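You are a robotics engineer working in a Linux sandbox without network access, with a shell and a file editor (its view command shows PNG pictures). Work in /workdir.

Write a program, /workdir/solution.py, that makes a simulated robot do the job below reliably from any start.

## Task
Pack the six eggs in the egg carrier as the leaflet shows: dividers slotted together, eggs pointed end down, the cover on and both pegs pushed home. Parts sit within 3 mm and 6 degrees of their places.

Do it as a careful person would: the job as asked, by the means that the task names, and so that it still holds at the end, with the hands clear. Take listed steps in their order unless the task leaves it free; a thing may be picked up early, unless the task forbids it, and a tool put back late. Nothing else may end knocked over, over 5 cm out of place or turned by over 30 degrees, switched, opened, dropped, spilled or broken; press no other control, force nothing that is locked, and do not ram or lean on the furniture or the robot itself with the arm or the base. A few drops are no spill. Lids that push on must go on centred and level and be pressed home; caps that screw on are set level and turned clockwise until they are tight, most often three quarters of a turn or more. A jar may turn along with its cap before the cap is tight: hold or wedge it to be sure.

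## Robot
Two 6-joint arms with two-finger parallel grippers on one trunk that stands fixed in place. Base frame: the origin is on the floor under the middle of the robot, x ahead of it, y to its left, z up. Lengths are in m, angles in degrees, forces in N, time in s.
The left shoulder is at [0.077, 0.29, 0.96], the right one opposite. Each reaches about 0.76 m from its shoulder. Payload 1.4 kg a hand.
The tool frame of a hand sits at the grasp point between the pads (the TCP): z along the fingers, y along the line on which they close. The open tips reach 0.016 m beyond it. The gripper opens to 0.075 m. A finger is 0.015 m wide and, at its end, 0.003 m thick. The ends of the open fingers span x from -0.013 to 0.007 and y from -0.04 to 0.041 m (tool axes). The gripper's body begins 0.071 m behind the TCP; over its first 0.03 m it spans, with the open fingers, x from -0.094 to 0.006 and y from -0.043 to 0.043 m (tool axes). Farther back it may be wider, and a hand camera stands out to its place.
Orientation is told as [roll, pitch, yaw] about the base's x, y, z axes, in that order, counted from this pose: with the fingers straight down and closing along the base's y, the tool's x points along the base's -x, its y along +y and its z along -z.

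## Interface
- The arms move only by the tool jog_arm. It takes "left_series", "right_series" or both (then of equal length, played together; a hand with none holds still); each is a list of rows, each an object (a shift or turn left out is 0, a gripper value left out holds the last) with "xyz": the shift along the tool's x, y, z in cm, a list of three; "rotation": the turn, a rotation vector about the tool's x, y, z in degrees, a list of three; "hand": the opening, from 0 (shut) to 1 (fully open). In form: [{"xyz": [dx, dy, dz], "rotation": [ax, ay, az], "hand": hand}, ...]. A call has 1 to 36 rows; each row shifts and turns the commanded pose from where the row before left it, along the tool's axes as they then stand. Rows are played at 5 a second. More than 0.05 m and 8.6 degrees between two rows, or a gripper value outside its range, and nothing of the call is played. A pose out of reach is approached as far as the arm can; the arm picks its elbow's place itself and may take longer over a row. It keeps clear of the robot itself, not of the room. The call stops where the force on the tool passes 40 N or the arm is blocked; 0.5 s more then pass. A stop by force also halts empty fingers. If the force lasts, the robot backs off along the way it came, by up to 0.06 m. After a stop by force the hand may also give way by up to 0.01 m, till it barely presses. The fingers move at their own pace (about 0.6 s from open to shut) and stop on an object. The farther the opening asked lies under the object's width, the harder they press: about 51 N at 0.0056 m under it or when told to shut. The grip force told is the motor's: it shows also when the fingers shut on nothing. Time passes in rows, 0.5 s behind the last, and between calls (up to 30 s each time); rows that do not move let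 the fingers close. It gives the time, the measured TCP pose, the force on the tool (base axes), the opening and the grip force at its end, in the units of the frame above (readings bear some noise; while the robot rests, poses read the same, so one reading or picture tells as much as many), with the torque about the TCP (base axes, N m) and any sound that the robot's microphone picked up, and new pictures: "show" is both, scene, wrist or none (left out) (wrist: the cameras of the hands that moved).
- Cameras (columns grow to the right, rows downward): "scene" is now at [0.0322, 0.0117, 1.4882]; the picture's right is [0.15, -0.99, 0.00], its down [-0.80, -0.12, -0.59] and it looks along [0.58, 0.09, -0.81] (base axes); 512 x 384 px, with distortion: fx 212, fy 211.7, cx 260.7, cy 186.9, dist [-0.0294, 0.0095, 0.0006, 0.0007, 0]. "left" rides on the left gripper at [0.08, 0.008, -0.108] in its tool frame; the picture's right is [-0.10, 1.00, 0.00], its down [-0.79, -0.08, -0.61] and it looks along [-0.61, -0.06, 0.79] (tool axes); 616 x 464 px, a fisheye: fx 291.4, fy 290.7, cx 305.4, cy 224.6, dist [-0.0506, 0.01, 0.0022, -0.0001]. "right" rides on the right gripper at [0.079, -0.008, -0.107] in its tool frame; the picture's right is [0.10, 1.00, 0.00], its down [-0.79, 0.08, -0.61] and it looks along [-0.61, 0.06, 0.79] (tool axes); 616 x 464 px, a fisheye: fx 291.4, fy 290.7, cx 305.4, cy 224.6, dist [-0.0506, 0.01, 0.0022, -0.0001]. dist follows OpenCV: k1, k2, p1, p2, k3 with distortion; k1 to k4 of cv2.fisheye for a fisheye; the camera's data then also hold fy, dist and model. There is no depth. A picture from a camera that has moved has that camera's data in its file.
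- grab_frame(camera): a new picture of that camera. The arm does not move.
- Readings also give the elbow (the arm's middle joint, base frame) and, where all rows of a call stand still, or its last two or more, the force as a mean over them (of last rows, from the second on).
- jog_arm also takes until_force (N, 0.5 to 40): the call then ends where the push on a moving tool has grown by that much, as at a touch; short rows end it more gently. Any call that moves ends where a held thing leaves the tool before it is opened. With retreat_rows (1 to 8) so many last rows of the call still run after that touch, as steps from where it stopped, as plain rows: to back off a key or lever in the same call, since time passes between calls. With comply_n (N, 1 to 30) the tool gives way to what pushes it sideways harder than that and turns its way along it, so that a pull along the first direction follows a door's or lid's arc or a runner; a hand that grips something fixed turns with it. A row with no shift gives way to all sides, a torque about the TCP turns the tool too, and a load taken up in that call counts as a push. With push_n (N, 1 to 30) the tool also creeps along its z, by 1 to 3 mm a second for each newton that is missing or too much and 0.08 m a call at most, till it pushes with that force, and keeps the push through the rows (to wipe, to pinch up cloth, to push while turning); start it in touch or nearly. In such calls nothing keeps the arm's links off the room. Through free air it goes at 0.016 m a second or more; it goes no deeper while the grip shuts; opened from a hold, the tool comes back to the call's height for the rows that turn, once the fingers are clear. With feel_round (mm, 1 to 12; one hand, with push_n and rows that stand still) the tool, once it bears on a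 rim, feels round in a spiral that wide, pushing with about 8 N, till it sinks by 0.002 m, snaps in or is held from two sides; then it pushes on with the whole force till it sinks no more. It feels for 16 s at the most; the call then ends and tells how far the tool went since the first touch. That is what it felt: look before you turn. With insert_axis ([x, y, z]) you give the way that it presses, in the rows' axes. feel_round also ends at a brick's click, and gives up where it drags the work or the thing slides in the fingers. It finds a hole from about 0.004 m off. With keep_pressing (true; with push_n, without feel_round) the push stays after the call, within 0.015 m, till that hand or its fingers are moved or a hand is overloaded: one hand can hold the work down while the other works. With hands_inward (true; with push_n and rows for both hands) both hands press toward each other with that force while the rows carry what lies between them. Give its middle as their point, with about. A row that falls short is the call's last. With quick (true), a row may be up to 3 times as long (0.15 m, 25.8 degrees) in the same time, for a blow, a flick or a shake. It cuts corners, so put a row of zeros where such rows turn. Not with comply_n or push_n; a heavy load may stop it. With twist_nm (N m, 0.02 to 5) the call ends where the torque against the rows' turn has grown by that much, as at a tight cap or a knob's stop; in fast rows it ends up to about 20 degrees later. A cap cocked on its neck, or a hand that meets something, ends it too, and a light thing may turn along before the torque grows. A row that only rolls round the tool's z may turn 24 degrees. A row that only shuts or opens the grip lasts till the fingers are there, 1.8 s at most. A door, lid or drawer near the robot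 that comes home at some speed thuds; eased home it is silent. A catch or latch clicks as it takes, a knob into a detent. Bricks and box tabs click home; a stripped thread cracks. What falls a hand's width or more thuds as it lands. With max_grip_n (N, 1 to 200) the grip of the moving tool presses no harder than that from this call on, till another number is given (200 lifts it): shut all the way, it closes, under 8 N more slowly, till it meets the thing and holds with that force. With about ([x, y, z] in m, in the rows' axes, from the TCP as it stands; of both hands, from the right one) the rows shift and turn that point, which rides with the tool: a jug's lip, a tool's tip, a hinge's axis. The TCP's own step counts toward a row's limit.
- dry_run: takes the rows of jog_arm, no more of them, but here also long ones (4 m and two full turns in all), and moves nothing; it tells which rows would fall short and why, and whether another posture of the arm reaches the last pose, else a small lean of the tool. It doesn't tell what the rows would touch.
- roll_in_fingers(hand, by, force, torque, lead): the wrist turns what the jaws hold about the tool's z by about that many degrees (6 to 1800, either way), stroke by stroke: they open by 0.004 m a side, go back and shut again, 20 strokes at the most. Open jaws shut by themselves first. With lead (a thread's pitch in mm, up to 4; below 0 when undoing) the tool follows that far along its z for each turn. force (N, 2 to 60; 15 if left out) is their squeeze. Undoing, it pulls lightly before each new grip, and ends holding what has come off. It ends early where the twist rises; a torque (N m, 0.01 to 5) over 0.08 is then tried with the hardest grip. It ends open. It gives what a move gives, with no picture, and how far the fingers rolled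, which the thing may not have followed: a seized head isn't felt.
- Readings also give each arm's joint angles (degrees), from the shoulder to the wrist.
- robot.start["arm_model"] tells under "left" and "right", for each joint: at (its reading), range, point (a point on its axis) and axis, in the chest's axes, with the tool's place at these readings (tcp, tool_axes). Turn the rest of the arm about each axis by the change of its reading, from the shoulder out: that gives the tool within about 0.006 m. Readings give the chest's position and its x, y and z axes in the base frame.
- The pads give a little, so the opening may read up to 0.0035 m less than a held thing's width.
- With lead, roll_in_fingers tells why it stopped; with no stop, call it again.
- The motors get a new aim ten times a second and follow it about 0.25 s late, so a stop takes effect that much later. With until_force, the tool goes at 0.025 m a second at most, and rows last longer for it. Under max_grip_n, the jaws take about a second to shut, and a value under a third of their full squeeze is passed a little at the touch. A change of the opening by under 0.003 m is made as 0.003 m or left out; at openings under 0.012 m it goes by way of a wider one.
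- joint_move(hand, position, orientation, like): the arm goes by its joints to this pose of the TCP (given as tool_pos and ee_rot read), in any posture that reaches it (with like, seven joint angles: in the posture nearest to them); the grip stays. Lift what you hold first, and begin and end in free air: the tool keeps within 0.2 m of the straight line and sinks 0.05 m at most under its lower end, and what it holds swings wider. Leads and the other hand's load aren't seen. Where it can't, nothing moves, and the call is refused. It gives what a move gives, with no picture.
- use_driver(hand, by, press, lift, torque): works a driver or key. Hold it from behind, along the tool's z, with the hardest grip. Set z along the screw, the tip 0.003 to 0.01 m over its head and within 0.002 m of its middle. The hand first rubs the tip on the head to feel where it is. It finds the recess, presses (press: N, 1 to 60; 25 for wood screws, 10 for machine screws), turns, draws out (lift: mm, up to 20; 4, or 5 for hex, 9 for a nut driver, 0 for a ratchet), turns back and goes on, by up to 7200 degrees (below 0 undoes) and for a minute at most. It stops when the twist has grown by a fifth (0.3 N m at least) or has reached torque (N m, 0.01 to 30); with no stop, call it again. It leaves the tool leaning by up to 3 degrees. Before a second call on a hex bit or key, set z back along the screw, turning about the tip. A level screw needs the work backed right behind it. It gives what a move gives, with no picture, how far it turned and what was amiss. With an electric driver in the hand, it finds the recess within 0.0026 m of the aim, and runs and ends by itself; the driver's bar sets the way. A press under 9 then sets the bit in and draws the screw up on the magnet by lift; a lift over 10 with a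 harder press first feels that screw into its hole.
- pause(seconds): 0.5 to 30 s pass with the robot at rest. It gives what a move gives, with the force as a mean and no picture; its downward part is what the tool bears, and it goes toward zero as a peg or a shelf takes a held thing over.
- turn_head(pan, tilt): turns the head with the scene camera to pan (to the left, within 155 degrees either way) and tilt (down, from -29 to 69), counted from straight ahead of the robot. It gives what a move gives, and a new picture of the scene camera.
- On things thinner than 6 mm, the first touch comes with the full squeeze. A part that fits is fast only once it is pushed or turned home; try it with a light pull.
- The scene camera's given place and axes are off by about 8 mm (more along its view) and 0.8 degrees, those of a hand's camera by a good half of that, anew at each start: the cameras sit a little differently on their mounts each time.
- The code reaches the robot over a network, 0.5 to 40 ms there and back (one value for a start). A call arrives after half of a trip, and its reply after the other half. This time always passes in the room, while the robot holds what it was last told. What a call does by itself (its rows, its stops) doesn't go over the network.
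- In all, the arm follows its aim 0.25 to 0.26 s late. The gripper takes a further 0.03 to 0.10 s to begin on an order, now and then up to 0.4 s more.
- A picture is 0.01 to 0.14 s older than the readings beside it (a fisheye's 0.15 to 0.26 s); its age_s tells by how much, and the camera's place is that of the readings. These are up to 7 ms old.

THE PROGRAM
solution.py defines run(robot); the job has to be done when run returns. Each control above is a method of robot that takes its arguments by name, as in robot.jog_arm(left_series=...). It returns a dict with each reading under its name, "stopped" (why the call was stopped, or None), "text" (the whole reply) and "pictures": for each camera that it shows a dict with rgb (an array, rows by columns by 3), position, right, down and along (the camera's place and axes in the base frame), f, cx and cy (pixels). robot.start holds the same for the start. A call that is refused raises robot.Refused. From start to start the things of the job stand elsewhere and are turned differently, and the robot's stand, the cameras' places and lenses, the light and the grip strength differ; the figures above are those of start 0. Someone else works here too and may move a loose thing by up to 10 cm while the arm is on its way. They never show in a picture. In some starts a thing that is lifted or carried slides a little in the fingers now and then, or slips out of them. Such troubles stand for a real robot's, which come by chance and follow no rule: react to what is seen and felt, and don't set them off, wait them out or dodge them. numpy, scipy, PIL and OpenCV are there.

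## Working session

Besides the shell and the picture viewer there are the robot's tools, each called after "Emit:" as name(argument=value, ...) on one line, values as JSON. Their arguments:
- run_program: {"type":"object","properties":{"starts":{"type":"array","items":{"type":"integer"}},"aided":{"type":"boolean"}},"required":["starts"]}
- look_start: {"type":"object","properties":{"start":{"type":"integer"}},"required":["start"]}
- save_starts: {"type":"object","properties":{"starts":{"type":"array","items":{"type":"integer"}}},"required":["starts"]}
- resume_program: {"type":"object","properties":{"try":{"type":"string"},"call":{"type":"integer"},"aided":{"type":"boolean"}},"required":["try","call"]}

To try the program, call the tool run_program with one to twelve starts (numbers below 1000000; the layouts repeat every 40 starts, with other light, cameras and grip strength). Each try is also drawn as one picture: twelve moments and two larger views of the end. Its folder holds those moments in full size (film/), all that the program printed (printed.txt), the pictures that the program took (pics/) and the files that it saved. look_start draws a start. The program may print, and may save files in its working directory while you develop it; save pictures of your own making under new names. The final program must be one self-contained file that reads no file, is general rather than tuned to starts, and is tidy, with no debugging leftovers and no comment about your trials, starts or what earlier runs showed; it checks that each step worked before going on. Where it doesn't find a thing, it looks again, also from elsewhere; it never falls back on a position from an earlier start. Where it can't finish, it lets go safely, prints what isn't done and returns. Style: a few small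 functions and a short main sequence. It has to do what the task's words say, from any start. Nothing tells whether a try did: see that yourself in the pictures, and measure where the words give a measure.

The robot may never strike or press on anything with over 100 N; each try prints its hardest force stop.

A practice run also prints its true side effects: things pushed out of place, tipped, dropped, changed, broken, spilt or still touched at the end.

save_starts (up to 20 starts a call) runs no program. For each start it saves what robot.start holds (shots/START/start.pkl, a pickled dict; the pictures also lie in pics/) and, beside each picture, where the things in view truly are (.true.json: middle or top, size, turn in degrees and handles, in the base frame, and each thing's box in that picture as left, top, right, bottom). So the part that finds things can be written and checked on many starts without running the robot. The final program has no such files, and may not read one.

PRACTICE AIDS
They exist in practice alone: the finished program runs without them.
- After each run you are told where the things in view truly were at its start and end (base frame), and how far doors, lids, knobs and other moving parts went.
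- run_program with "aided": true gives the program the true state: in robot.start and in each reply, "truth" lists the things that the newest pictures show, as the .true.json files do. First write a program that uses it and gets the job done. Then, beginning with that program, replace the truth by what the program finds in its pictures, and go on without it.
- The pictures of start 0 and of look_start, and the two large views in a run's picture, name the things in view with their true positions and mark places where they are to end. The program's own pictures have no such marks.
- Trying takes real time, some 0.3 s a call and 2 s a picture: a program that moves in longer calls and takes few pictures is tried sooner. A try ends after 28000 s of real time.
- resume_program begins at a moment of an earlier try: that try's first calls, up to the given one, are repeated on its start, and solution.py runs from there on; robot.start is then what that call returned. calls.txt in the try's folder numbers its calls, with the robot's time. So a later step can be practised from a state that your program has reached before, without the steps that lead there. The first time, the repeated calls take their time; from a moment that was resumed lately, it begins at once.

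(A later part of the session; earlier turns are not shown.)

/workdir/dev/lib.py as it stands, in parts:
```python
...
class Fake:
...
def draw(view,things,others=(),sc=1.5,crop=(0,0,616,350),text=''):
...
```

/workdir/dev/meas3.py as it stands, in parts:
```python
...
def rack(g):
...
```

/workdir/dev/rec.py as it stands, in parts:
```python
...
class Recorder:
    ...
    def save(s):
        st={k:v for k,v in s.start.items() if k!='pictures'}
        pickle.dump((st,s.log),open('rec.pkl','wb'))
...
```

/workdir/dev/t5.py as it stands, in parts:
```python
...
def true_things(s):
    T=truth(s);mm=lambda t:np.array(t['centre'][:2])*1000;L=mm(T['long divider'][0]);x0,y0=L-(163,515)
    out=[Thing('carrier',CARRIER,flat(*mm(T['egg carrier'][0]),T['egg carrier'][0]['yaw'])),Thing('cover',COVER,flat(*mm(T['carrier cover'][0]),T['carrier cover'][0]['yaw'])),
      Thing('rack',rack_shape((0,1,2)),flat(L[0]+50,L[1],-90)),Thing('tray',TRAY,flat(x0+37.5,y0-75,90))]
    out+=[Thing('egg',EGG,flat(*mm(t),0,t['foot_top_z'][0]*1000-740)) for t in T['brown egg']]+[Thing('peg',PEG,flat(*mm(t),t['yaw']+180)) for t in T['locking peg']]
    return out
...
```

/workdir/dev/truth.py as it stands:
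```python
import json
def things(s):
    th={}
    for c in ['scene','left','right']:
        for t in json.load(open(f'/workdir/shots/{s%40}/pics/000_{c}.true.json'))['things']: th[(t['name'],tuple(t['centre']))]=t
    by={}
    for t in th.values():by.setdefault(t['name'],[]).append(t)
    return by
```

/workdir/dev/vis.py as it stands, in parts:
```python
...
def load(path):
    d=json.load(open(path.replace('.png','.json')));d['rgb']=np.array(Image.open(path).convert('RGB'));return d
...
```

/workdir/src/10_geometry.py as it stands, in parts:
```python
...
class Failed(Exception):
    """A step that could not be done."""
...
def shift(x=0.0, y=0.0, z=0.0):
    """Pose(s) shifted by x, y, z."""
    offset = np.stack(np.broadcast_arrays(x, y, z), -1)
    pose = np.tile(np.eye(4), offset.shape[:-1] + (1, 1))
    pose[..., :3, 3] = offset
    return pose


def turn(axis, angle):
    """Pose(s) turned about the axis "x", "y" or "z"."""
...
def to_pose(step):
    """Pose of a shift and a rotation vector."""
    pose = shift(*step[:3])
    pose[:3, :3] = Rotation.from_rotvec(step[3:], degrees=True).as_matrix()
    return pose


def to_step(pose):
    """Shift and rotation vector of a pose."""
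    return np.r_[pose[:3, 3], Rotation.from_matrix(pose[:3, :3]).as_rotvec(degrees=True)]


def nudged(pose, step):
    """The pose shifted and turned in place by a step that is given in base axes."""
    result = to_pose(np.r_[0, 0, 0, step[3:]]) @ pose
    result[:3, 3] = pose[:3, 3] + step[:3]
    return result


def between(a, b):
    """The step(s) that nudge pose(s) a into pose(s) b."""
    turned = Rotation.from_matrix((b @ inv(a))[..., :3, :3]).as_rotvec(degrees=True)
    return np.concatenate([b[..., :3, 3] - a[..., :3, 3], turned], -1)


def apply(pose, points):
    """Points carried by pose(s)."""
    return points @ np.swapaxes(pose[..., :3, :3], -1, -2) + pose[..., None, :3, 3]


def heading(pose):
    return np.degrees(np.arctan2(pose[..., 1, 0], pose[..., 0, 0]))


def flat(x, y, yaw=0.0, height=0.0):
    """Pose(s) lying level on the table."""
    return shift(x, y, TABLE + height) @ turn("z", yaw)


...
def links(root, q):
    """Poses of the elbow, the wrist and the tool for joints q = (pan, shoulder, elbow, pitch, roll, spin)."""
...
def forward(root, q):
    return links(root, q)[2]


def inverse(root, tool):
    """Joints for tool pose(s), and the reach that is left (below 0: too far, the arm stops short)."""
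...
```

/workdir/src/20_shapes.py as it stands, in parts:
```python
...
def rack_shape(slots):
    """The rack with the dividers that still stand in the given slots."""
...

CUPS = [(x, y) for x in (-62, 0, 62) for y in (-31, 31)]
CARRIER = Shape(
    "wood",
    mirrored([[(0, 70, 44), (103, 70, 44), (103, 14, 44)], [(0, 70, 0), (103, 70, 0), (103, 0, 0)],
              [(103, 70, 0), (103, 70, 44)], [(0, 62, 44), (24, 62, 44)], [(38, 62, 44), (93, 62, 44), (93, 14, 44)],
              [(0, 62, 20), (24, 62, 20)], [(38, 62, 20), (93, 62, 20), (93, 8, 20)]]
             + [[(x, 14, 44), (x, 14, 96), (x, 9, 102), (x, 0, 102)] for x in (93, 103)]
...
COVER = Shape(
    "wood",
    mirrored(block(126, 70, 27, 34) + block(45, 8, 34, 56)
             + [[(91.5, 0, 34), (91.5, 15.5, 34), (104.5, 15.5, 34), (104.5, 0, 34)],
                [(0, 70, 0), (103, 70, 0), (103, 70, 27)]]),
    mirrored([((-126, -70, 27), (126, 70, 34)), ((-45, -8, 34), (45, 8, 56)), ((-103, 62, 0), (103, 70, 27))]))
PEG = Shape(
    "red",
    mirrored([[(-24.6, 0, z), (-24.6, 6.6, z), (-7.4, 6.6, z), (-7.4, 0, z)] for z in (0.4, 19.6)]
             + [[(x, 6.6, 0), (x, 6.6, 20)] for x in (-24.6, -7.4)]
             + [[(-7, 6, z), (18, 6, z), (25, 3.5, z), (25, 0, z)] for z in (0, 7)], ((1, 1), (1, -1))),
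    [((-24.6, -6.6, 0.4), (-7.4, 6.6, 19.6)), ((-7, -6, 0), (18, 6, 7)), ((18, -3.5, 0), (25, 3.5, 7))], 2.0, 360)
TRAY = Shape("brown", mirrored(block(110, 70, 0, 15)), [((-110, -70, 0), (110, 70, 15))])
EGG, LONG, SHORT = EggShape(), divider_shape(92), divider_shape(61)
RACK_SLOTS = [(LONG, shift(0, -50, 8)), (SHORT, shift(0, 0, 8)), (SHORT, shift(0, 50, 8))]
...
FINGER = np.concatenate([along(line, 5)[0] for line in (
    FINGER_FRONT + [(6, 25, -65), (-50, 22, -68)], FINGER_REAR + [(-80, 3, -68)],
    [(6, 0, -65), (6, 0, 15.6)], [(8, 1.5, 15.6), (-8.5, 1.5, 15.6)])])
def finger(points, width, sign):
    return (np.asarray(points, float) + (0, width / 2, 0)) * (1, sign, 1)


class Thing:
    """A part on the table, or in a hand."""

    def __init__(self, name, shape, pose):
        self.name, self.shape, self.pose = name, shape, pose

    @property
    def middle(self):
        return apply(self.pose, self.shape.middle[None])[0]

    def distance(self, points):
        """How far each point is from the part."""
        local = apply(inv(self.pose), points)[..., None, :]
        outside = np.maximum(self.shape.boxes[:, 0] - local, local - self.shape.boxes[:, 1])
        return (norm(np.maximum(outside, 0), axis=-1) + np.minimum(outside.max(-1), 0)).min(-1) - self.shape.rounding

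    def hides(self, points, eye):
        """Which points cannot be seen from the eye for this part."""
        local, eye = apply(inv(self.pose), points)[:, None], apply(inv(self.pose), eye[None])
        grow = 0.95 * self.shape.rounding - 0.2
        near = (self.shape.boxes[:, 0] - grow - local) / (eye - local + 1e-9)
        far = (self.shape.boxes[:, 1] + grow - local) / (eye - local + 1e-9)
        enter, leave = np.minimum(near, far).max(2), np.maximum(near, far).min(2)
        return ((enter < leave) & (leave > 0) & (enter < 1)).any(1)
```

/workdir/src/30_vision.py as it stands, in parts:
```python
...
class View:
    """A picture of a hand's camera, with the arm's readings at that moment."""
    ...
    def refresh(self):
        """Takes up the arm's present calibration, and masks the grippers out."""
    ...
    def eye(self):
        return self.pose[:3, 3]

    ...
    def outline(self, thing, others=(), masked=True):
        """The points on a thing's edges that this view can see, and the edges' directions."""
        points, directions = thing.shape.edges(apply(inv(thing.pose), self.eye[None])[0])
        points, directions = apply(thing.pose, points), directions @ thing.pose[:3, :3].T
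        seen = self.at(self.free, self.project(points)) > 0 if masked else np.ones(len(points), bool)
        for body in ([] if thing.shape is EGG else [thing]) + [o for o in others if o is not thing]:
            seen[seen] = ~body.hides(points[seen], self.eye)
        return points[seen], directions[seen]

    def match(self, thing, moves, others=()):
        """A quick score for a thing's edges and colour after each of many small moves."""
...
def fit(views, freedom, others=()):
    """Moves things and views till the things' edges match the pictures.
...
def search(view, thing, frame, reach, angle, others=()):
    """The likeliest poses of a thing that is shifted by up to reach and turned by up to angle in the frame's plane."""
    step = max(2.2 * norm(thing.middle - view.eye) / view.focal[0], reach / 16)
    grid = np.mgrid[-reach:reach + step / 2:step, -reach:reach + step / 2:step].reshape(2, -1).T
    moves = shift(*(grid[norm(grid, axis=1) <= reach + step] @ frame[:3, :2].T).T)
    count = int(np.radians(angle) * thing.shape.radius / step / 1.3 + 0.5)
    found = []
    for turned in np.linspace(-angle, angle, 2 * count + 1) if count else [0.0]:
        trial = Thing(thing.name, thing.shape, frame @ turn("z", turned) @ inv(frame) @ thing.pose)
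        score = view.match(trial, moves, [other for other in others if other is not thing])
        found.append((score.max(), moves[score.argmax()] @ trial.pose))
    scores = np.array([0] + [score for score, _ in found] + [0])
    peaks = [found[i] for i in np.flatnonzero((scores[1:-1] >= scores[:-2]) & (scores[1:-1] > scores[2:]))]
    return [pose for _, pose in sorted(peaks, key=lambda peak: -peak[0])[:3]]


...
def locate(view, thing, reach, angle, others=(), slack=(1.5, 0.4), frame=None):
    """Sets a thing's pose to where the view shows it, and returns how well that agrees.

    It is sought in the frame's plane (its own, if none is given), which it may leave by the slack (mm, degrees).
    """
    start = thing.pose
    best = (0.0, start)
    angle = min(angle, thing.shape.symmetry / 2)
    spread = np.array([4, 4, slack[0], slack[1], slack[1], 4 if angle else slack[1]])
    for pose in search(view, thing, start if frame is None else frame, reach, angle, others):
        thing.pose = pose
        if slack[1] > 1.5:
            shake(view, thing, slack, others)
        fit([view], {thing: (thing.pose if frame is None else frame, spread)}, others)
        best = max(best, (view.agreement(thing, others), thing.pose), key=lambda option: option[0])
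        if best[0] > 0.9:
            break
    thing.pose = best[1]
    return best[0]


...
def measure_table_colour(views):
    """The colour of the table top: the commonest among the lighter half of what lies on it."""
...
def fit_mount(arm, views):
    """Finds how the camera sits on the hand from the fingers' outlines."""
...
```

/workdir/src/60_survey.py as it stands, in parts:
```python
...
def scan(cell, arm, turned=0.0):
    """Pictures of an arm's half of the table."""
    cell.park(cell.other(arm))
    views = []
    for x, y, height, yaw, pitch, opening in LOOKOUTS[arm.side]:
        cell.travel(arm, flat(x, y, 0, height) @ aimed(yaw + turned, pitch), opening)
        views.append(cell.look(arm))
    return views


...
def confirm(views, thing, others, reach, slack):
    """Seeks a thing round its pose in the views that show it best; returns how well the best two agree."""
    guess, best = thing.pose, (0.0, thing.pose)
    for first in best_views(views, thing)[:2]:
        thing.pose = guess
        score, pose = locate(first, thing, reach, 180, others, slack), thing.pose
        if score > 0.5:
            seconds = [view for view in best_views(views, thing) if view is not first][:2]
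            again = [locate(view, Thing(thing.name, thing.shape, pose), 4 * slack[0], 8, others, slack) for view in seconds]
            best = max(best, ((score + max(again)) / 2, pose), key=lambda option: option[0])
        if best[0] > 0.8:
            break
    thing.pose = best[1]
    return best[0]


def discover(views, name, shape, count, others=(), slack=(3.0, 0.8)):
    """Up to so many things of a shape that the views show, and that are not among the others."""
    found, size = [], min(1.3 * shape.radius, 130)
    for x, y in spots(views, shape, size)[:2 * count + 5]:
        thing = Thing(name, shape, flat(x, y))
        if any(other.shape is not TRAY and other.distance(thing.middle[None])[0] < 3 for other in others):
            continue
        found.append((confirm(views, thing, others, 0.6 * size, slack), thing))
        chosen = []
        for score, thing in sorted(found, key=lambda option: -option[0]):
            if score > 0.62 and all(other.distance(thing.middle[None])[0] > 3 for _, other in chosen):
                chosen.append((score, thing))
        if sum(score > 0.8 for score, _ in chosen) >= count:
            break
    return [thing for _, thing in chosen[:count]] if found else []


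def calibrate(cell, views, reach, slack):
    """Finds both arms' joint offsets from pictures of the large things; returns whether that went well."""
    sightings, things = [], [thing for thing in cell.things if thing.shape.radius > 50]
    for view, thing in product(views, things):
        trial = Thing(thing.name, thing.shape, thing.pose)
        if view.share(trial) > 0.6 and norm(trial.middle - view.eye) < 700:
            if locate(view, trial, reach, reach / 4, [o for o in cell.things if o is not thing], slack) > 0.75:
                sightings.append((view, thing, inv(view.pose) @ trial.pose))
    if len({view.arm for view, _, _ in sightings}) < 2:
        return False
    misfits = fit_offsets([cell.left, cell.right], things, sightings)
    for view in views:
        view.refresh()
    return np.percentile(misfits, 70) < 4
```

```bash
cd /workdir && python3 - <<'E'
p='src/20_shapes.py';s=open(p).read()
old=s[s.index('class Thing:'):s.index('    @property\n    def middle')]
new='''class Thing:
    """A part. It stands on the table, or moves with its bearer: a hand or another part."""

    def __init__(self, name, shape, pose):
        self.name, self.shape, self.bearer, self.local = name, shape, None, pose

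    @property
    def pose(self):
        return self.local if self.bearer is None else self.bearer.pose @ self.local

    @pose.setter
    def pose(self, pose):
        self.local = pose if self.bearer is None else inv(self.bearer.pose) @ pose

    def ride(self, bearer):
        pose, self.bearer = self.pose, bearer
        self.pose = pose

    def copy(self):
        return Thing(self.name, self.shape, self.pose)

'''
s=s.replace(old,new);open(p,'w').write(s)
E
cat > src/40_arm.py <<'E'


# ---------------------------------------------------------------- arms

def corners(low, high, counts):
    return np.array(list(product(*(np.linspace(a, b, n) for a, b, n in zip(low, high, counts)))))


# The gripper's body, the wrist behind it and the camera, in the tool frame.
HOUSINGS = [corners((-94, -43, -101), (6, 43, -71), (5, 5, 2)), corners((-80, -36, -230), (-8, 36, -110), (2, 2, 4)),
            corners((45, -26, -140), (104, 26, -92), (3, 3, 3))]
LIMITS = np.array([(-140, -85, 18, -86, -80, -114), (140, 115, 172, 86, 80, 114)], float)


class Arm:
    """One arm. Its motors' readings plus the offsets, counted from its root, give the tool's true pose."""

    def __init__(self, robot, side):
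        self.robot, self.side, g = robot, side, 1 if side == "left" else -1
        self.root = self.nominal = np.array([60.0, 300.0 * g, 960.0])
        self.offsets, self.lead, self.white, self.held = np.zeros(6), np.zeros(6), None, None
        self.mount = shift(80, 7.9 * g, -107.4)
        self.mount[:3, :3] = Rotation.from_matrix(
            [[-0.0976 * g, -0.7871, -0.6091], [0.9952, -0.0772 * g, -0.0598 * g], [0, -0.612, 0.7908]]).as_matrix()
        self.read(robot.start)
        self.command = forward(self.nominal, self.joints)

    def read(self, reply):
        pose = shift(*np.array(reply[self.side + "_tool_pos"]) * 1000)
        pose[:3, :3] = Rotation.from_euler("xyz", reply[self.side + "_ee_rot"], degrees=True).as_matrix()
        self.joints = inverse(self.nominal, pose @ DOWN)[0]
        self.width = reply[self.side + "_width"] * 1000

    def tool_at(self, joints):
        return forward(self.root, joints + self.offsets)

    @property
    def pose(self):
        return self.tool_at(self.joints)

    def jog(self, rows, **options):
        for first in range(0, len(rows), 36):
            reply = self.robot.jog_arm(**{self.side + "_series": rows[first:first + 36]}, **options)
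            self.read(reply)
            if reply["stopped"]:
                self.command, self.lead = forward(self.nominal, self.joints), np.zeros(6)
                raise Failed(f"the {self.side} arm was stopped: {reply['stopped']}")

    def play(self, tools, opening=None):
        """Takes the tool through the poses, one to a row; the opening is in mm."""
        rows = []
        for joints in inverse(self.root, np.array(tools))[0]:
            aim = nudged(forward(self.nominal, np.clip(joints - self.offsets, *LIMITS)), self.lead)
            way = between(self.command, aim)
            count = int(max(norm(way[:3]) / 45, norm(way[3:]) / 8)) + 1
            for _ in range(count):
                step = to_step(inv(self.command) @ nudged(self.command, way / count))
                self.command = nudged(self.command, way / count)
                rows.append({"xyz": (step[:3] / 10).tolist(), "rotation": step[3:].tolist()})
        if opening is not None:
            rows[0]["hand"] = opening / 75
        self.jog(rows)

    def slide(self, goal, step=5.0, within=0.8, tries=6, most=12.0):
        """Moves the tool straight to the goal, leading the soft joints by their error. Returns what is left of the way."""
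        start, limit = self.pose, np.repeat([most, most / 6], 3)
        way = between(start, goal)
        count = int(max(norm(way[:3]), 2 * norm(way[3:])) / step) + 1
        for i in range(1, count + tries + 1):
            aim = nudged(start, way * min(i / count, 1))
            self.play([aim])
            error = between(self.pose, aim)
            if i >= count and norm(error * (1, 1, 0.7, 1, 1, 0.7)) < within:
                break
            self.lead = np.clip(self.lead + 0.65 * error, -limit, limit)
        return norm(error[:3])

    def relax(self):
        """Stops pressing on whatever the tool touches."""
        self.lead = np.zeros(6)
        self.play([self.pose])

    def open(self, opening, bearer=None):
        """Opens the fingers; what they held stays with the bearer."""
        if self.held:
            self.held.ride(bearer)
        self.held = None
        self.jog([{"hand": opening / 75}, {}])

    def shut(self, force):
        self.jog([{"hand": 0.0}, {}, {}, {}], max_grip_n=force)

    def hold(self, thing):
        self.held = thing
        thing.ride(self)

    def strain(self, tools):
        """What it costs to take up each tool pose; 1000 or more if it is out of reach."""
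        joints, spare = inverse(self.root, tools)
        room = np.minimum(joints - self.offsets - LIMITS[0], LIMITS[1] - joints + self.offsets).min(-1)
        return 30 / np.maximum(spare - 3, 0.01) + 12 / np.maximum(room, 0.01)

    def spheres(self, tools):
        """Centres and radii of spheres that enclose the hand and the forearm."""
        elbow, wrist, _ = (link[..., None, :3, 3] for link in links(self.root, inverse(self.root, tools)[0]))
        forearm = elbow + (wrist - elbow) * np.array([0, 0.35, 0.7, 1])[:, None]
        hand = apply(tools, np.array([(-4, 0, 0), (-15, 25, -50), (-15, -25, -50), (-55, 0, -80), (-44, 0, -165),
                                      (75, 0, -115), (15, 0, -110)], float))
        return np.concatenate([hand, forearm], -2), np.array([32, 40, 40, 58, 55, 36, 35, 55, 50, 50, 55])
E
cat > src/50_cell.py <<'E'


# ---------------------------------------------------------------- looking and planning

def aimed(yaw, pitch, roll=0.0):
    """Tool orientation(s): fingers down, the camera behind them seen along the yaw, then pitched forward."""
    return turn("z", yaw) @ turn("y", -np.asarray(pitch)) @ turn("x", roll) @ DOWN


def options(*ranges):
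    """Every combination of the ranges' values, as one array for each range."""
    return np.array(list(product(*ranges)), float).T


def level(pose, height=0.0):
    """The pose set level at a height over the table, with its place and heading kept."""
    return flat(pose[0, 3], pose[1, 3], heading(pose), height)


def bearing(arm, point):
    x, y = np.asarray(point)[:2] - arm.root[:2]
    return np.degrees(np.arctan2(y, x))


def evenly(root, nodes, step):
    """Tool poses along nodes given as joint angles, in rows of at most about that step that start and end gently."""
    fine = np.concatenate([np.linspace(a, b, 12, endpoint=False) for a, b in zip(nodes, nodes[1:])] + [nodes[-1:]])
    tools = forward(root, fine)
    ways = between(tools[:-1], tools[1:])
    length = np.r_[0, np.cumsum(np.maximum(norm(ways[:, :3], axis=1) / step, norm(ways[:, 3:], axis=1) / 6.5) + 1e-9)]
    ticks = np.linspace(0, 1, int(1.25 * length[-1]) + 3)
    eased = length[-1] * (ticks - 0.1 * np.sin(2 * np.pi * ticks))
    return forward(root, np.stack([np.interp(eased, length, column) for column in fine.T], 1))


class Cell:
    """The two arms and all that is known to stand on the table."""

    def __init__(self, robot):
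        self.robot, self.things = robot, []
        self.arms = self.left, self.right = Arm(robot, "left"), Arm(robot, "right")

    def other(self, arm):
        return self.right if arm is self.left else self.left

    def all(self, name):
        return [thing for thing in self.things if thing.name == name]

    def look(self, *arms):
        """A picture from each of these arms, taken at rest."""
        reply = self.robot.pause(seconds=0.5)
        for arm in self.arms:
            arm.read(reply)
        return [View(arm, self.robot.grab_frame(camera=arm.side)["pictures"][arm.side], self.other(arm)) for arm in arms]

    def distance(self, points, ignore=()):
        """How far each point is from the nearest thing, up to 40 mm."""
        gaps = np.full(points.shape[:-1], 40.0)
        for thing in self.things:
            if thing not in ignore and thing.bearer not in ignore:
                near = norm(points - thing.middle, axis=-1) < thing.shape.radius + 70
                gaps[near] = np.minimum(gaps[near], thing.distance(points[near]))
        return gaps

    def gap(self, arm, tools, width, ignore=(), load=False):
        """The clearance of the hand (and of its load) at each tool pose, up to 40 mm."""
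        parts = [finger(FINGER, width, 1), finger(FINGER, width, -1), *HOUSINGS]
        if load and arm.held:
            parts.append(apply(arm.held.local, arm.held.shape.points[::len(arm.held.shape.points) // 60]))
        points = apply(tools, np.concatenate(parts))
        gaps = np.minimum(points[..., 2] - TABLE, self.distance(points, [*ignore, arm]))
        mine, radii = arm.spheres(tools)
        theirs = self.other(arm).spheres(self.other(arm).pose)[0]
        apart = norm(mine[..., None, :] - theirs, axis=-1) - radii[:, None] - radii
        trunk = np.maximum(mine[..., :7, 0] - 70, np.abs(mine[..., :7, 1]) - 400) - radii[:7]
        return np.minimum(gaps.min(-1), np.minimum(apart.min((-1, -2)), trunk.min(-1)))

    def cost(self, arm, tools, width, ignore=(), rise=0.0):
        """How awkward and how cramped each tool pose is; it has to be within reach that much higher, too."""
        costs = np.maximum(arm.strain(tools), arm.strain(shift(z=rise) @ tools))
        able = costs < 1000
        if able.any():
            costs[able] += 12 / np.maximum(self.gap(arm, tools[able], width, ignore) - 0.5, 0.01)
        return costs

    def travel(self, arm, goal, opening=None):
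        """Takes the tool to the goal by the lowest way that is clear; a long way leads over the tallest part."""
        start, best = arm.pose, None
        width = max(arm.width, opening or 0)
        for height in (0, 130, 170, 210, 250)[int(norm(between(start, goal)[:2]) > 100):]:
            ends = [[shift(z=up) @ pose for up in np.linspace(0, max(TABLE + height - pose[2, 3], 0), 4)]
                    for pose in (start, goal)]
            nodes = np.clip(inverse(arm.root, np.array(ends[0] + ends[1][::-1]))[0] - arm.offsets, *LIMITS)
            tools = evenly(arm.root, nodes + arm.offsets, 26 if arm.held else 36)
            gaps = self.gap(arm, tools, width, load=True)
            away = np.minimum(*(norm(tools[:, :2, 3] - pose[:2, 3], axis=1) for pose in (start, goal)))
            margin = (gaps - np.minimum(0.5 * away + min(gaps[0], gaps[-1], 20) - 2, 25)).min()
            if best is None or margin > best[0]:
                best = margin, tools
            if margin >= 0:
                break
        if best[0] < -20:
            raise Failed(f"no clear way for the {arm.side} arm")
        arm.lead = np.zeros(6)
        arm.play(best[1][1:], opening)

    def park(self, arm):
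        goal = flat(260, 420 if arm is self.left else -320, 0, 250) @ aimed(0, 10)
        if norm(between(arm.pose, goal)) > 30:
            self.travel(arm, goal)

    def watch(self, arm, target, azimuth=None, elevation=65, distance=270):
        """Aims a hand's camera at a point, from as near the wished direction and distance as it can."""
        azimuth = bearing(arm, target) if azimuth is None else azimuth
        yaw, up, far = options(azimuth + np.arange(-90, 91, 15), range(25, 91, 8), distance + np.arange(-30, 121, 30))
        tools = shift(*target) @ aimed(yaw, 90 - up) @ shift(z=-far) @ turn("y", 15.0) @ shift(*-arm.mount[:3, 3])
        costs = arm.strain(tools) + 200 / np.maximum(self.gap(arm, tools, 75) - 15, 0.01)
        costs += ((yaw - azimuth) / 25) ** 2 + ((up - elevation) / 12) ** 2 + ((far - distance) / 50) ** 2
        if costs.min() >= 1000:
            raise Failed(f"the {arm.side} camera cannot be aimed there")
        self.travel(arm, tools[costs.argmin()], None if arm.held else 75)
E
python3 - <<'E'
p='/workdir/src/60_survey.py';s=open(p).read()
s=s.replace('views.append(cell.look(arm))','views += cell.look(arm)')
s=s.replace('locate(view, Thing(thing.name, thing.shape, pose), 4 * slack[0], 8, others, slack)','locate(view, thing.copy(), 4 * slack[0], 8, others, slack)').replace('trial = Thing(thing.name, thing.shape, thing.pose)','trial = thing.copy()')
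s+='''

def find(cell, views, name, shape, count, slack=(3.0, 0.8)):
    """Adds so many things of a shape to the cell; takes more pictures from other angles while some are missing."""
    for turned in (-30, 30, None):
        cell.things += discover(views, name, shape, count - len(cell.all(name)), cell.things, slack)
        if len(cell.all(name)) == count:
            return cell.all(name)[0]
        if turned is None:
            raise Failed(f"{len(cell.all(name))} of {count} found: {name}")
        views += scan(cell, cell.left, turned) + scan(cell, cell.right, turned)


def survey(cell):
    """Calibrates the cameras and the arms, and finds every part."""
    views = []
    for arm in cell.arms:
        own = scan(cell, arm)
        arm.white = measure_table_colour(own)
        fit_mount(arm, own)
        views += own
    for view in views:
        view.refresh()
    cell.carrier = find(cell, views, "carrier", CARRIER, 1, (10, 3))
    for arm in cell.arms[::-1]:
        cell.park(cell.other(arm))
        for azimuth in (-70, 70):
            cell.watch(arm, cell.carrier.middle, bearing(arm, cell.carrier.middle) + azimuth, 80)
            views += cell.look(arm)
    calibrate(cell, views, 50, (10, 3))
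    cell.cover = find(cell, views, "cover", COVER, 1)
    cell.tray = find(cell, views, "tray", TRAY, 1)
    cell.rack = find(cell, views, "rack", rack_shape((0, 1, 2)), 1)
    if not calibrate(cell, views, 16, (5, 1.5)):
        raise Failed("the pictures do not agree with the arms' readings")
    find(cell, views, "egg", EGG, 6)
    find(cell, views, "peg", PEG, 2)
'''
s=s.replace('''        found.append((confirm(''','''        if any(other.shape is TRAY and other.distance(apply(thing.pose, np.zeros((1, 3))))[0] < 1 for other in others):
            thing.pose = shift(z=EGG_SEAT) @ thing.pose
        found.append((confirm(''')
open(p,'w').write(s)
p='/workdir/src/20_shapes.py';s=open(p).read()
s=s.replace('CUPS = [','EGG_SEAT = 6.0\nCUPS = [');open(p,'w').write(s)
E
ls runs/005_start22/pics | grep png | tr '\n' ' '
```

```text
000_left.png 000_right.png 000_scene.png 004_right.png 008_right.png 012_right.png 016_right.png 020_right.png 023_right.png 027_right.png 031_right.png 038_left.png 041_left.png 045_left.png 049_left.png 052_left.png 056_left.png 060_left.png 064_left.png 068_left.png 072_left.png 075_left.png 079_left.png 083_left.png 085_right.png 086_left.png 087_right.png 088_left.png 089_right.png 091_left.png 
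```

```bash
cd /workdir && python3 - <<'E'
p='src/30_vision.py';s=open(p).read()
s=s.replace('    angle = min(angle, thing.shape.symmetry / 2)\n','    angle = min(angle, thing.shape.symmetry / 2) if frame is None else angle\n')
s=s.replace('''        for body in ([] if thing.shape is EGG else [thing]) + [o for o in others if o is not thing]:
            seen[seen] = ~body.hides(points[seen], self.eye)''','''        for body in ([] if thing.shape is EGG else [thing]) + [o for o in others if o.name != thing.name or o.id != thing.id]:
            seen[seen] = ~body.hides(points[seen], self.eye)''').replace("o.name != thing.name or o.id != thing.id","o is not thing.original")
s=s.replace('''        trial = Thing(thing.name, thing.shape, frame @ turn("z", turned) @ inv(frame) @ thing.pose)
        score = view.match(trial, moves, [other for other in others if other is not thing])''','''        trial = thing.copy(frame @ turn("z", turned) @ inv(frame))
        score = view.match(trial, moves, others)''')
open(p,'w').write(s)
p='src/20_shapes.py';s=open(p).read()
s=s.replace('''    def __init__(self, name, shape, pose):
        self.name, self.shape, self.bearer, self.local = name, shape, None, pose
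''','''    def __init__(self, name, shape, pose, bearer=None):
        self.name, self.shape, self.bearer, self.local, self.original = name, shape, bearer, pose, self
''').replace('''    def copy(self):
        return Thing(self.name, self.shape, self.pose)
''','''    def copy(self, move=np.eye(4)):
        """A stand-in to try out another pose with."""
        twin = Thing(self.name, self.shape, move @ self.pose)
        twin.original = self.original
        return twin
''')
open(p,'w').write(s)
p='src/60_survey.py';s=open(p).read()
s=s.replace('[o for o in cell.things if o is not thing], slack','cell.things, slack')
s+='''

def refind(cell, thing):
    """Seeks a thing that is not where it was: first round that place, then all over the table."""
    others = [other for other in cell.things if other is not thing and other.bearer is not thing]
    arm = min((arm for arm in cell.arms if not arm.held), key=lambda arm: norm(thing.middle - arm.root))
    cell.park(cell.other(arm))
    views = []
    for azimuth in (-30, 30):
        cell.watch(arm, thing.middle, bearing(arm, thing.middle) + azimuth, 65, 330)
        views += cell.look(arm)
    for turned in (0, 30, None):
        found = discover(views, thing.name, thing.shape, 1, others)
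        if found:
            thing.ride(None)
            pose = found[0].pose
            flipped = thing.shape.symmetry == 180 and pose[:3, 0] @ thing.pose[:3, 0] < 0
            thing.pose = pose @ turn("z", 180.0 * flipped)
            return
        if turned is None:
            raise Failed(f"the {thing.name} cannot be found")
        views += scan(cell, cell.left, turned) + scan(cell, cell.right, turned)
'''
open(p,'w').write(s)
E
cat > src/70_handling.py <<'E'


# ---------------------------------------------------------------- picking and putting

PAD = np.array([-2.0, 0.0, 8.0])


class Lost(Failed):
    """A thing is not where it was believed to be."""

    def __init__(self, thing):
        super().__init__(f"the {thing.name} is not where it was")
        self.thing = thing.original


def grips(point, orientations):
    """Tool poses that put the middle of the pads on a point."""
    return shift(*point) @ orientations @ shift(*-PAD)


def see(cell, view, thing, reach, least=0.5):
    """Updates a thing's pose from a view. What a hand holds can only slide and turn between the pads."""
    start = thing.pose
    if isinstance(thing.bearer, Arm):
        plane = thing.bearer.pose @ shift(*PAD) @ turn("x", 90.0)
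        score = locate(view, thing, reach, reach, cell.things, (0.4, 0.4), plane)
    else:
        score = locate(view, thing, reach, 30 * reach / thing.shape.radius, cell.things)
    if score < least:
        thing.pose = start
        raise Lost(thing)


def choose(cell, arm, thing, grasps, goals, openings, penalty=0.0):
    """The cheapest grasp (relative to the thing) that also serves to put it at one of the goals, and its cost."""
    costs = cell.cost(arm, thing.pose @ grasps, openings[0], [thing], 35) + penalty
    for i in np.flatnonzero(costs < 1000):
        costs[i] += cell.cost(arm, goals @ grasps[i], openings[1], [thing], 50).min()
    return grasps[costs.argmin()], costs.min()


def take(cell, arm, thing, grasp, width, force, opening):
    """Closes the fingers on a thing, guided by the hand's camera."""
    landmark = thing.bearer or thing
    cell.park(cell.other(arm))
    cell.travel(arm, shift(z=55.0) @ thing.pose @ grasp, opening)
    see(cell, *cell.look(arm), landmark, 22)
    for lift in (22.0, 0.0, 0.0, 0.0):
        arm.slide(shift(z=lift) @ thing.pose @ grasp, within=0.6 + lift / 20)
        see(cell, *cell.look(arm), landmark, 6, 0.35)
        if norm(between(np.eye(4), inv(thing.pose @ grasp) @ arm.pose)[:3] * (0.5, 1, 0.5)) < 0.9:
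            break
    arm.shut(force)
    if not width - 4 < arm.width < width + 2:
        withdraw(arm, opening)
        raise Lost(thing)
    arm.hold(thing)
    thing.local = squared(thing.local) if thing.shape is not EGG else thing.local


def squared(local):
    """A flat-sided thing's pose in the hand once the pads have turned it parallel to them."""
    axes = np.concatenate([local[:3, :3].T, -local[:3, :3].T])
    axis = axes[axes[:, 1].argmax()]
    return shift(*PAD) @ to_pose(np.r_[0, 0, 0, np.degrees(np.cross(axis, (0, 1, 0)))]) @ shift(*-PAD) @ local


def withdraw(arm, opening, bearer=None, lift=45.0):
    """Lets go and lifts the hand clear."""
    arm.relax()
    arm.open(opening, bearer)
    arm.slide(shift(z=lift) @ arm.pose, step=7, tries=0)


def inspect(cell, arm, base, observer, reach):
    """Sees where the base stands and how the held thing sits; the observer's camera adds a view from the side."""
    held, views = arm.held, cell.look(*filter(None, (arm, observer)))
    first, second = (held, base) if held.shape is COVER else (base, held)
    see(cell, views[0], first, reach)
    if observer:
        twin = first.copy()
        locate(views[1], twin, 10, 2, cell.things, (2.5, 0.7))
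        views[1].pose = first.pose @ inv(twin.pose) @ views[1].pose
    see(cell, views[-1], second, reach, 0.4)
    if observer:
        fit(views, {base: (base.pose, np.array([2, 2, 2, 0.5, 0.5, 1])), views[1]: (base.pose, np.repeat([2, 0.5], 3)),
                    held: (arm.pose, np.array([2, 1, 2, 1, 2, 1]))}, cell.things)


def put(cell, arm, base, seat, way, opening, observer=None):
    """Seats the held thing. The seat is relative to the base; the way to it is a list of (offset, look there?)."""
    thing = arm.held

    def tool_for(offset):
        return base.pose @ seat @ offset @ inv(thing.local)

    cell.travel(arm, shift(z=20.0) @ tool_for(way[0][0]))
    if observer:
        cell.watch(observer, apply(base.pose @ seat @ way[0][0], thing.shape.middle[None])[0] - (0, 0, 25), None, 40, 250)
    for _ in range(4):
        inspect(cell, arm, base, observer, 16)
        for offset, look in way:
            arm.slide(tool_for(offset), step=4, within=0.6 if look else 1.0, tries=6 if look else 2, most=8)
            if look:
                inspect(cell, arm, base, observer, 5)
                error = between(arm.pose, tool_for(offset))
                if error[2] < -3:
                    break
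        else:
            return withdraw(arm, opening, base)
        arm.relax()
        arm.slide(shift(z=8.0) @ tool_for(way[0][0]), tries=0)
    raise Failed(f"the {thing.name} does not go into its place")
E
cat > src/80_steps.py <<'E'


# ---------------------------------------------------------------- the steps of the job

def drag_plans(cell):
    """Ways for the carrier (as poses, with a cost) to a free place between the tray and the cover, lying crosswise."""
    carrier, (tray_x, tray_y, _) = cell.carrier, cell.tray.middle
    start = np.r_[carrier.pose[:2, 3], heading(carrier.pose)]
    outline = carrier.shape.points[carrier.shape.points[:, 2] < 45][::6] + (0, 0, 5)
    ticks, plans = np.linspace(0, 1, 25)[:, None], []
    for dx, dy, yaw in product((0, 25), (0, 25, 50), (-115, -90, -65, 65, 90, 115)):
        way = np.array([max(tray_x - 35, 330) + dx, max(tray_y + 240, 0) + dy, yaw]) - start
        way[2] = (way[2] + 180) % 360 - 180
        for pace in ((1, 1, 1), (0.5, 0.5, 2.5), (2, 0.4, 2), (0.4, 2, 2), (2, 2, 0.5))[:5 * (abs(way[2]) < 110)]:
            poses = flat(*(start + way * ticks ** np.array(pace)).T)
            gaps = cell.distance(apply(poses, outline), [carrier]).min(1)
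            cost = 60 / max(gaps[3:].min() - 4, 0.01) + (dx + dy) / 15 + abs(abs(yaw) - 90) / 8 + abs(way[2]) / 60
            plans.append((cost + 0.2 * (pace != (1, 1, 1)), poses))
    return sorted(plans, key=lambda plan: plan[0])[:12]


def plan_drag(cell):
    """The best arm, grasp of a post, the post's width in that grasp and way for the carrier."""
    best = (1000, None)
    for (cost, poses), arm, end, yaw in product(drag_plans(cell), cell.arms, (98, -98), range(0, 360, 90)):
        for pitch in (0, 15, 28, 40):
            grasp, width = grips((end, 0, 92), aimed(yaw, pitch)), 10 if yaw % 180 else 28
            total = cost + pitch / 20 + arm.strain(np.r_[poses, shift(z=55.0) @ poses[[0, -1]]] @ grasp).max()
            if total < best[0]:
                best = total, (arm, grasp, width, poses)
    if best[1] is None:
        raise Failed("the carrier cannot be brought within reach")
    return best[1]


def bring_carrier(cell):
    """Slides the carrier by a post to where both hands reach all of it."""
    arm, grasp, width, poses = plan_drag(cell)
    if norm(between(poses[0], poses[-1]) * (1, 1, 1, 0, 0, 2)) < 30:
        return
    take(cell, arm, cell.carrier, grasp, width, 40, width + 26)
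    height = shift(z=cell.carrier.pose[2, 3] - TABLE)
    for pose in poses[2::2]:
        arm.slide(height @ pose @ inv(cell.carrier.local), step=12, tries=0, most=20)
    withdraw(arm, width + 26)
    cell.carrier.pose = level(cell.carrier.pose)
    see(cell, *cell.look(arm), cell.carrier, 16)


def fit_divider(cell, slot, seat):
    """Takes a divider from the rack and slots it into the carrier, one end first."""
    arm, (shape, place) = cell.left, RACK_SLOTS[slot]
    divider = Thing("divider", shape, place, cell.rack)
    yaw, pitch, roll, aside = options((0, 180), (0, 15, -15, 28), range(-24, 25, 4), (0,) if shape is LONG else (13, 20))
    grasps = turn("z", yaw) @ grips((aside, 0, 21), aimed(0, pitch, roll))
    seats = np.array([seat, seat @ turn("z", 180.0)])
    costs = arm.strain(divider.pose @ grasps) + np.abs(roll) / 2 + np.abs(pitch) / 10 + aside / 10
    upright = turn("z", yaw) @ grips((aside, 0, 21), aimed(0, pitch))
    placing = np.array([cell.cost(arm, cell.carrier.pose @ s @ upright, 14, rise=60) for s in seats])
    best = (costs + placing.min(0)).argmin()
    take(cell, arm, divider, grasps[best], 3, 30, 20)
    cell.rack.shape = rack_shape(range(slot + 1, 3))
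    cell.things.append(divider)
    arm.slide(shift(z=25.0) @ arm.pose, tries=0)
    entry, tilt = (82, 4.0) if shape is LONG else (24, 6.0)
    way = [(shift(-2.5, 0, entry + 12) @ turn("y", tilt), True), (shift(-2.5, 0, entry + 1) @ turn("y", tilt), False),
           (shift(1.0, 0, entry + 1) @ turn("y", tilt), True), (shift(0.5, 0, entry - 7), True)]
    way += [(shift(z=28.0), True)] * (shape is LONG) + [(shift(z=-1.0), True)]
    put(cell, arm, cell.carrier, seats[placing[:, best].argmin()], way, 14, cell.right)


def pack_egg(cell, egg, cup):
    """Stands an egg in a cup as it stood before, pointed end down."""
    arm = cell.right
    egg.pose = level(egg.pose, egg.pose[2, 3] - TABLE)
    yaw, pitch = options(bearing(arm, egg.middle) - heading(egg.pose) + np.arange(-90, 91, 15), (0, 10, 20, 27, 33, 39))
    seats = shift(*cup, EGG_SEAT) @ turn("z", np.arange(0, 360, 15.0))
    grasp, cost = choose(cell, arm, egg, grips((0, 0, 31), aimed(yaw, pitch)), cell.carrier.pose @ seats, (60, 50), pitch / 15)
    if cost >= 1000:
        raise Failed("an egg cannot be reached")
    take(cell, arm, egg, grasp, 43, 12, 60)
    arm.slide(shift(z=30.0) @ arm.pose, step=7, tries=0)
    seat = seats[cell.cost(arm, cell.carrier.pose @ seats @ inv(egg.local), 50, [egg], 50).argmin()]
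    put(cell, arm, cell.carrier, seat, [(shift(z=30.0), True), (shift(z=6.0), True), (shift(z=-0.5), True)], 50)


def fit_cover(cell):
    """Lowers the cover over the posts."""
    arm, cover = cell.left, cell.cover
    yaw, pitch = options((0, 180), (0, 15, -15, 28))
    seats = shift(z=44.0) @ turn("z", np.array([0.0, 180.0]))
    grasp, cost = choose(cell, arm, cover, grips((0, 0, 46), aimed(yaw, pitch)), cell.carrier.pose @ seats, (45, 35), np.abs(pitch) / 10)
    take(cell, arm, cover, grasp, 16, 45, 45)
    arm.slide(shift(z=25.0) @ arm.pose, tries=0)
    seat = seats[arm.strain(cell.carrier.pose @ seats @ inv(cover.local)).argmin()]
    way = [(shift(z=42.0), True), (shift(z=34.0), True), (shift(z=22.0), True), (shift(z=-1.0), True)]
    put(cell, arm, cell.carrier, seat, way, 35, cell.right)
E
cat > dev/t7.py <<'E'
from t5 import *
st=pickle.load(open('/workdir/shots/0/start.pkl','rb'))
def fake_cell(s):
    cell=Cell(Fake(st));cell.things=true_things(s);cell.carrier,cell.cover,cell.rack,cell.tray=cell.things[:4]
    for a,y in((cell.left,420),(cell.right,-320)):a.joints=inverse(a.root,flat(260,y,0,250)@aimed(0,10))[0]
    return cell
if __name__=='__main__':
 for s in range(40):
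    cell=fake_cell(s);t=time.time()
    try:arm,g,w,P=plan_drag(cell)
    except Failed as e:print(s,e);continue
    o=CARRIER.points[CARRIER.points[:,2]<45]+(0,0,5);gp=cell.distance(apply(P,o),[cell.carrier]).min(1)
    print(s,len(cell.things),arm.side,w,'pitch %.0f'%np.degrees(np.arccos(-g[2,2])),P[0,:2,3],'%.0f'%heading(P[0]),P[-1,:2,3],'%.0f'%heading(P[-1]),'gap0 %.0f min %.0f'%(gp[0],gp.min()),'strain %.1f'%arm.strain(P@g).max(),'hand %.0f'%cell.gap(arm,P@g,w+26,[cell.carrier]).min(),'%.1fs'%(time.time()-t))
E
cd dev && python3 t7.py
```

```text
0 12 right 28 pitch 28 [507. 103.] 50 [399.5  40. ] 90 gap0 40 min 27 strain 0.5 hand 40 0.2s
1 12 left 10 pitch 15 [532. 185.] -123 [349.5 140. ] -90 gap0 40 min 27 strain 0.7 hand 40 0.2s
2 12 left 10 pitch 0 [479. 166.] -172 [330.  90.] -90 gap0 40 min 26 strain 0.8 hand 40 0.3s
3 12 left 28 pitch 0 [399. -29.] -21 [330.   0.] -90 gap0 40 min 40 strain 0.7 hand 40 0.2s
4 12 left 28 pitch 15 [553. 156.] -52 [399.5  90. ] -90 gap0 40 min 27 strain 0.6 hand 40 0.2s
5 12 right 28 pitch 28 [494.  30.] 169 [399.5   0. ] -90 gap0 24 min 24 strain 0.7 hand 40 0.3s
6 12 right 28 pitch 28 [554.  59.] -145 [399.5  40. ] -90 gap0 33 min 27 strain 0.7 hand 40 0.2s
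7 12 left 10 pitch 15 [493.  88.] 74 [349.5  40. ] 90 gap0 40 min 27 strain 0.8 hand 40 0.2s
8 12 right 28 pitch 15 [466.  39.] -162 [330.  40.] -90 gap0 31 min 19 strain 0.6 hand 40 0.3s
9 12 right 28 pitch 15 [463.  78.] 52 [349.5   0. ] 90 gap0 40 min 37 strain 0.6 hand 40 0.2s
10 12 left 28 pitch 15 [525.  41.] 130 [349.5   0. ] 90 gap0 40 min 36 strain 0.6 hand 40 0.2s
11 12 left 10 pitch 28 [541. 118.] 73 [399.5  90. ] 90 gap0 37 min 27 strain 0.6 hand 40 0.2s
12 12 left 28 pitch 0 [447. 162.] -108 [349.5  90. ] -90 gap0 40 min 27 strain 1.0 hand 40 0.2s
13 12 left 10 pitch 28 [554. 133.] 44 [399.5  90. ] 90 gap0 40 min 26 strain 0.5 hand 40 0.2s
14 12 left 10 pitch 0 [404. 103.] 177 [330.  90.] -90 gap0 40 min 26 strain 0.9 hand 40 0.2s
15 12 left 28 pitch 0 [401.  15.] -76 [330.   0.] -90 gap0 40 min 40 strain 0.6 hand 40 0.2s
16 12 left 10 pitch 0 [485. 181.] 35 [330. 140.] 90 gap0 40 min 27 strain 1.2 hand 40 0.2s
17 12 right 10 pitch 0 [455.  -3.] -118 [330.   0.] -90 gap0 40 min 40 strain 0.8 hand 40 0.2s
18 12 left 10 pitch 0 [487. 130.] 5 [330. 115.] 90 gap0 40 min 36 strain 0.7 hand 40 0.2s
19 12 left 10 pitch 0 [363. 173.] 31 [330. 140.] 90 gap0 40 min 27 strain 0.6 hand 40 0.2s
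20 12 left 28 pitch 28 [570.  43.] -164 [399.5   0. ] 90 gap0 40 min 25 strain 0.8 hand 40 0.3s
21 12 right 28 pitch 28 [572.  38.] -174 [399.5   0. ] -90 gap0 40 min 26 strain 0.8 hand 40 0.3s
22 12 left 10 pitch 0 [358. 151.] -139 [330.  90.] -90 gap0 40 min 23 strain 0.7 hand 40 0.3s
23 12 left 10 pitch 0 [466.  30.] 158 [349.5   0. ] 90 gap0 40 min 36 strain 1.0 hand 40 0.3s
24 12 left 28 pitch 15 [504.  83.] 13 [399.5  40. ] -90 gap0 40 min 27 strain 0.6 hand 40 0.3s
25 12 left 28 pitch 0 [396.  40.] 5 [330.   0.] -90 gap0 40 min 28 strain 0.6 hand 40 0.3s
26 12 left 28 pitch 0 [418. 182.] -86 [330.  90.] -90 gap0 40 min 27 strain 0.5 hand 40 0.2s
27 12 left 28 pitch 0 [309.  25.] -11 [330.   0.] -90 gap0 40 min 26 strain 0.5 hand 31 0.3s
28 12 left 10 pitch 28 [424.  81.] -13 [349.5   0. ] 90 gap0 40 min 31 strain 0.7 hand 40 0.3s
29 12 left 10 pitch 0 [528. 159.] -44 [399.5  90. ] -90 gap0 40 min 27 strain 0.8 hand 40 0.2s
30 12 right 10 pitch 0 [481.  49.] 34 [349.5  40. ] 90 gap0 23 min 17 strain 1.2 hand 40 0.3s
31 12 left 10 pitch 0 [468. 196.] -164 [330. 115.] -90 gap0 40 min 36 strain 0.7 hand 40 0.3s
32 12 right 10 pitch 0 [404.  49.] -137 [330.   0.] -90 gap0 40 min 37 strain 0.7 hand 40 0.2s
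33 12 left 10 pitch 0 [455. 169.] -38 [330.  90.] -90 gap0 40 min 27 strain 0.5 hand 40 0.2s
34 12 right 10 pitch 0 [446. -43.] -118 [349.5   0. ] -90 gap0 24 min 24 strain 0.7 hand 40 0.2s
35 12 left 28 pitch 0 [392.  90.] 159 [330.  40.] 90 gap0 40 min 27 strain 0.5 hand 40 0.2s
36 12 right 10 pitch 0 [479.  21.] 36 [399.5   0. ] 90 gap0 40 min 36 strain 1.1 hand 40 0.3s
37 12 left 28 pitch 15 [542. 169.] 7 [399.5  90. ] -90 gap0 40 min 27 strain 0.5 hand 40 0.3s
38 12 left 10 pitch 0 [510. 234.] -138 [330. 140.] -90 gap0 40 min 27 strain 0.8 hand 40 0.2s
39 12 left 28 pitch 0 [452. 174.] 89 [330.  90.] 90 gap0 40 min 27 strain 0.6 hand 40 0.2s
```

```bash
cd /workdir && cat > dev/harness.py <<'E'
"""Dev harness: runs the real code with logging, overlays and checkpoints."""
import lib,os,pickle,time,traceback,sys
from lib import *
from rec import Recorder
SH={k:getattr(lib,k) for k in('CARRIER','COVER','PEG','TRAY','EGG','LONG','SHORT')}
class P(pickle.Pickler):
    def persistent_id(s,o):
        if isinstance(o,Recorder):return 'robot'
        for k,v in SH.items():
            if o is v:return k
class U(pickle.Unpickler):
    robot=None
    def persistent_load(s,k):return s.robot if k=='robot' else SH[k]
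R=None;depth=0;IM=[]
def n():return len(R.log)
def log(*a):print('%4d'%n(),'  '*depth,*a)
def f3(v):return '['+' '.join('%.1f'%x for x in v)+']'
def checkpoint(cell,name):
    with open(f'ck_{name}.pkl','wb') as f:P(f).dump(cell)
    log('CHECKPOINT',name)
def wrap(name,after=None,before=None,obj=lib):
    fn=getattr(obj,name)
    def w(*a,**k):
        global depth
        st=before(*a,**k) if before else None
        depth+=1
        try:r=fn(*a,**k)
        except Failed as e:
            depth-=1
            if not hasattr(e,'told'):e.told=1;log('FAILED in',name,':',e)
            raise
        depth-=1
        if after:after(st,r,*a,**k)
        return r
    setattr(obj,name,w)
last={}
def instrument():
    loc=lib.locate
    def locate(view,thing,*a,**k):
        r=loc(view,thing,*a,**k);last['score']=r;last['pose']=thing.pose;return r
    lib.locate=locate
    see=lib.see
    def see2(cell,view,thing,*a,**k):
        p=thing.pose
        try:return see(cell,view,thing,*a,**k)
        finally:
            t=thing.copy();t.pose=last['pose']
            log('see',view.arm.side[0],thing.name,'%.2f'%last['score'],'moved',f3(between(p,t.pose)))
            im=draw(view,[t],cell.things,sc=1.0,text='%d %s %.2f'%(n(),thing.name,last['score']))
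            os.makedirs('dbg',exist_ok=True);Image.fromarray(im).save('dbg/%04d_%s_%s.jpg'%(n(),view.arm.side[0],thing.name),quality=88)
    lib.see=see2
    wrap('slide',lambda st,r,arm,goal,*a,**k:log('slide',arm.side[0],'%d calls'%(n()-st[0]),'way',f3(between(st[1],goal)[:3]),'err',f3(between(goal,arm.pose)),'lead',f3(arm.lead[:3])),lambda arm,*a,**k:(n(),arm.pose),lib.Arm)
    wrap('shut',lambda st,r,arm,*a,**k:log('shut',arm.side[0],'%.1f'%arm.width),None,lib.Arm)
    wrap('travel',lambda st,r,cell,arm,goal,*a,**k:log('travel',arm.side[0],f3(goal[:3,3]),'q',arm.joints.round()),None,lib.Cell)
    wrap('inspect',lambda st,r,cell,arm,base,*a,**k:log('=> in base',f3(to_step(inv(base.pose)@arm.held.pose)),'grip',f3(to_step(arm.held.local)[:3])))
    for nm in('take','put','refind','survey','bring_carrier','fit_divider','pack_egg','fit_cover','fit_peg'):
        if hasattr(lib,nm):wrap(nm,None,lambda *a,nm=nm,**k:log(nm.upper(),*[x.name for x in a if isinstance(x,Thing)]))
def main(robot,body,resume=None):
    global R
    R=Recorder(robot);instrument();t=time.process_time()
    try:
        if resume:
            u=U(open(resume,'rb'));u.robot=R;cell=u.load()
        else:cell=None
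        body(R,cell)
    except Exception:traceback.print_exc(file=sys.stdout)
    finally:R.save();print('cpu %.0f'%(time.process_time()-t))
E
cat > dev/job.py <<'E'
import lib,harness as H
from lib import *
def body(robot,cell):
    if cell is None:
        cell=Cell(robot);lib.survey(cell)
        for t in cell.things:H.log(t.name,H.f3(t.pose[:3,3]),'%.0f'%heading(t.pose))
        H.checkpoint(cell,'survey')
        lib.bring_carrier(cell);H.checkpoint(cell,'near')
    for slot,seat in enumerate((shift(z=20.),shift(31,0,20)@turn('z',90.),shift(-31,0,20)@turn('z',90.))):
        if len(cell.all('divider'))<=slot:lib.fit_divider(cell,slot,seat);H.checkpoint(cell,'div%d'%slot)
    for arm in cell.arms:cell.park(arm)
E
cat > solution.py <<'E'
import sys;sys.path.insert(0,'/workdir/dev')
def run(robot):
    import harness,job
    harness.main(robot,job.body,None)
E
```

```text
(no output)
```

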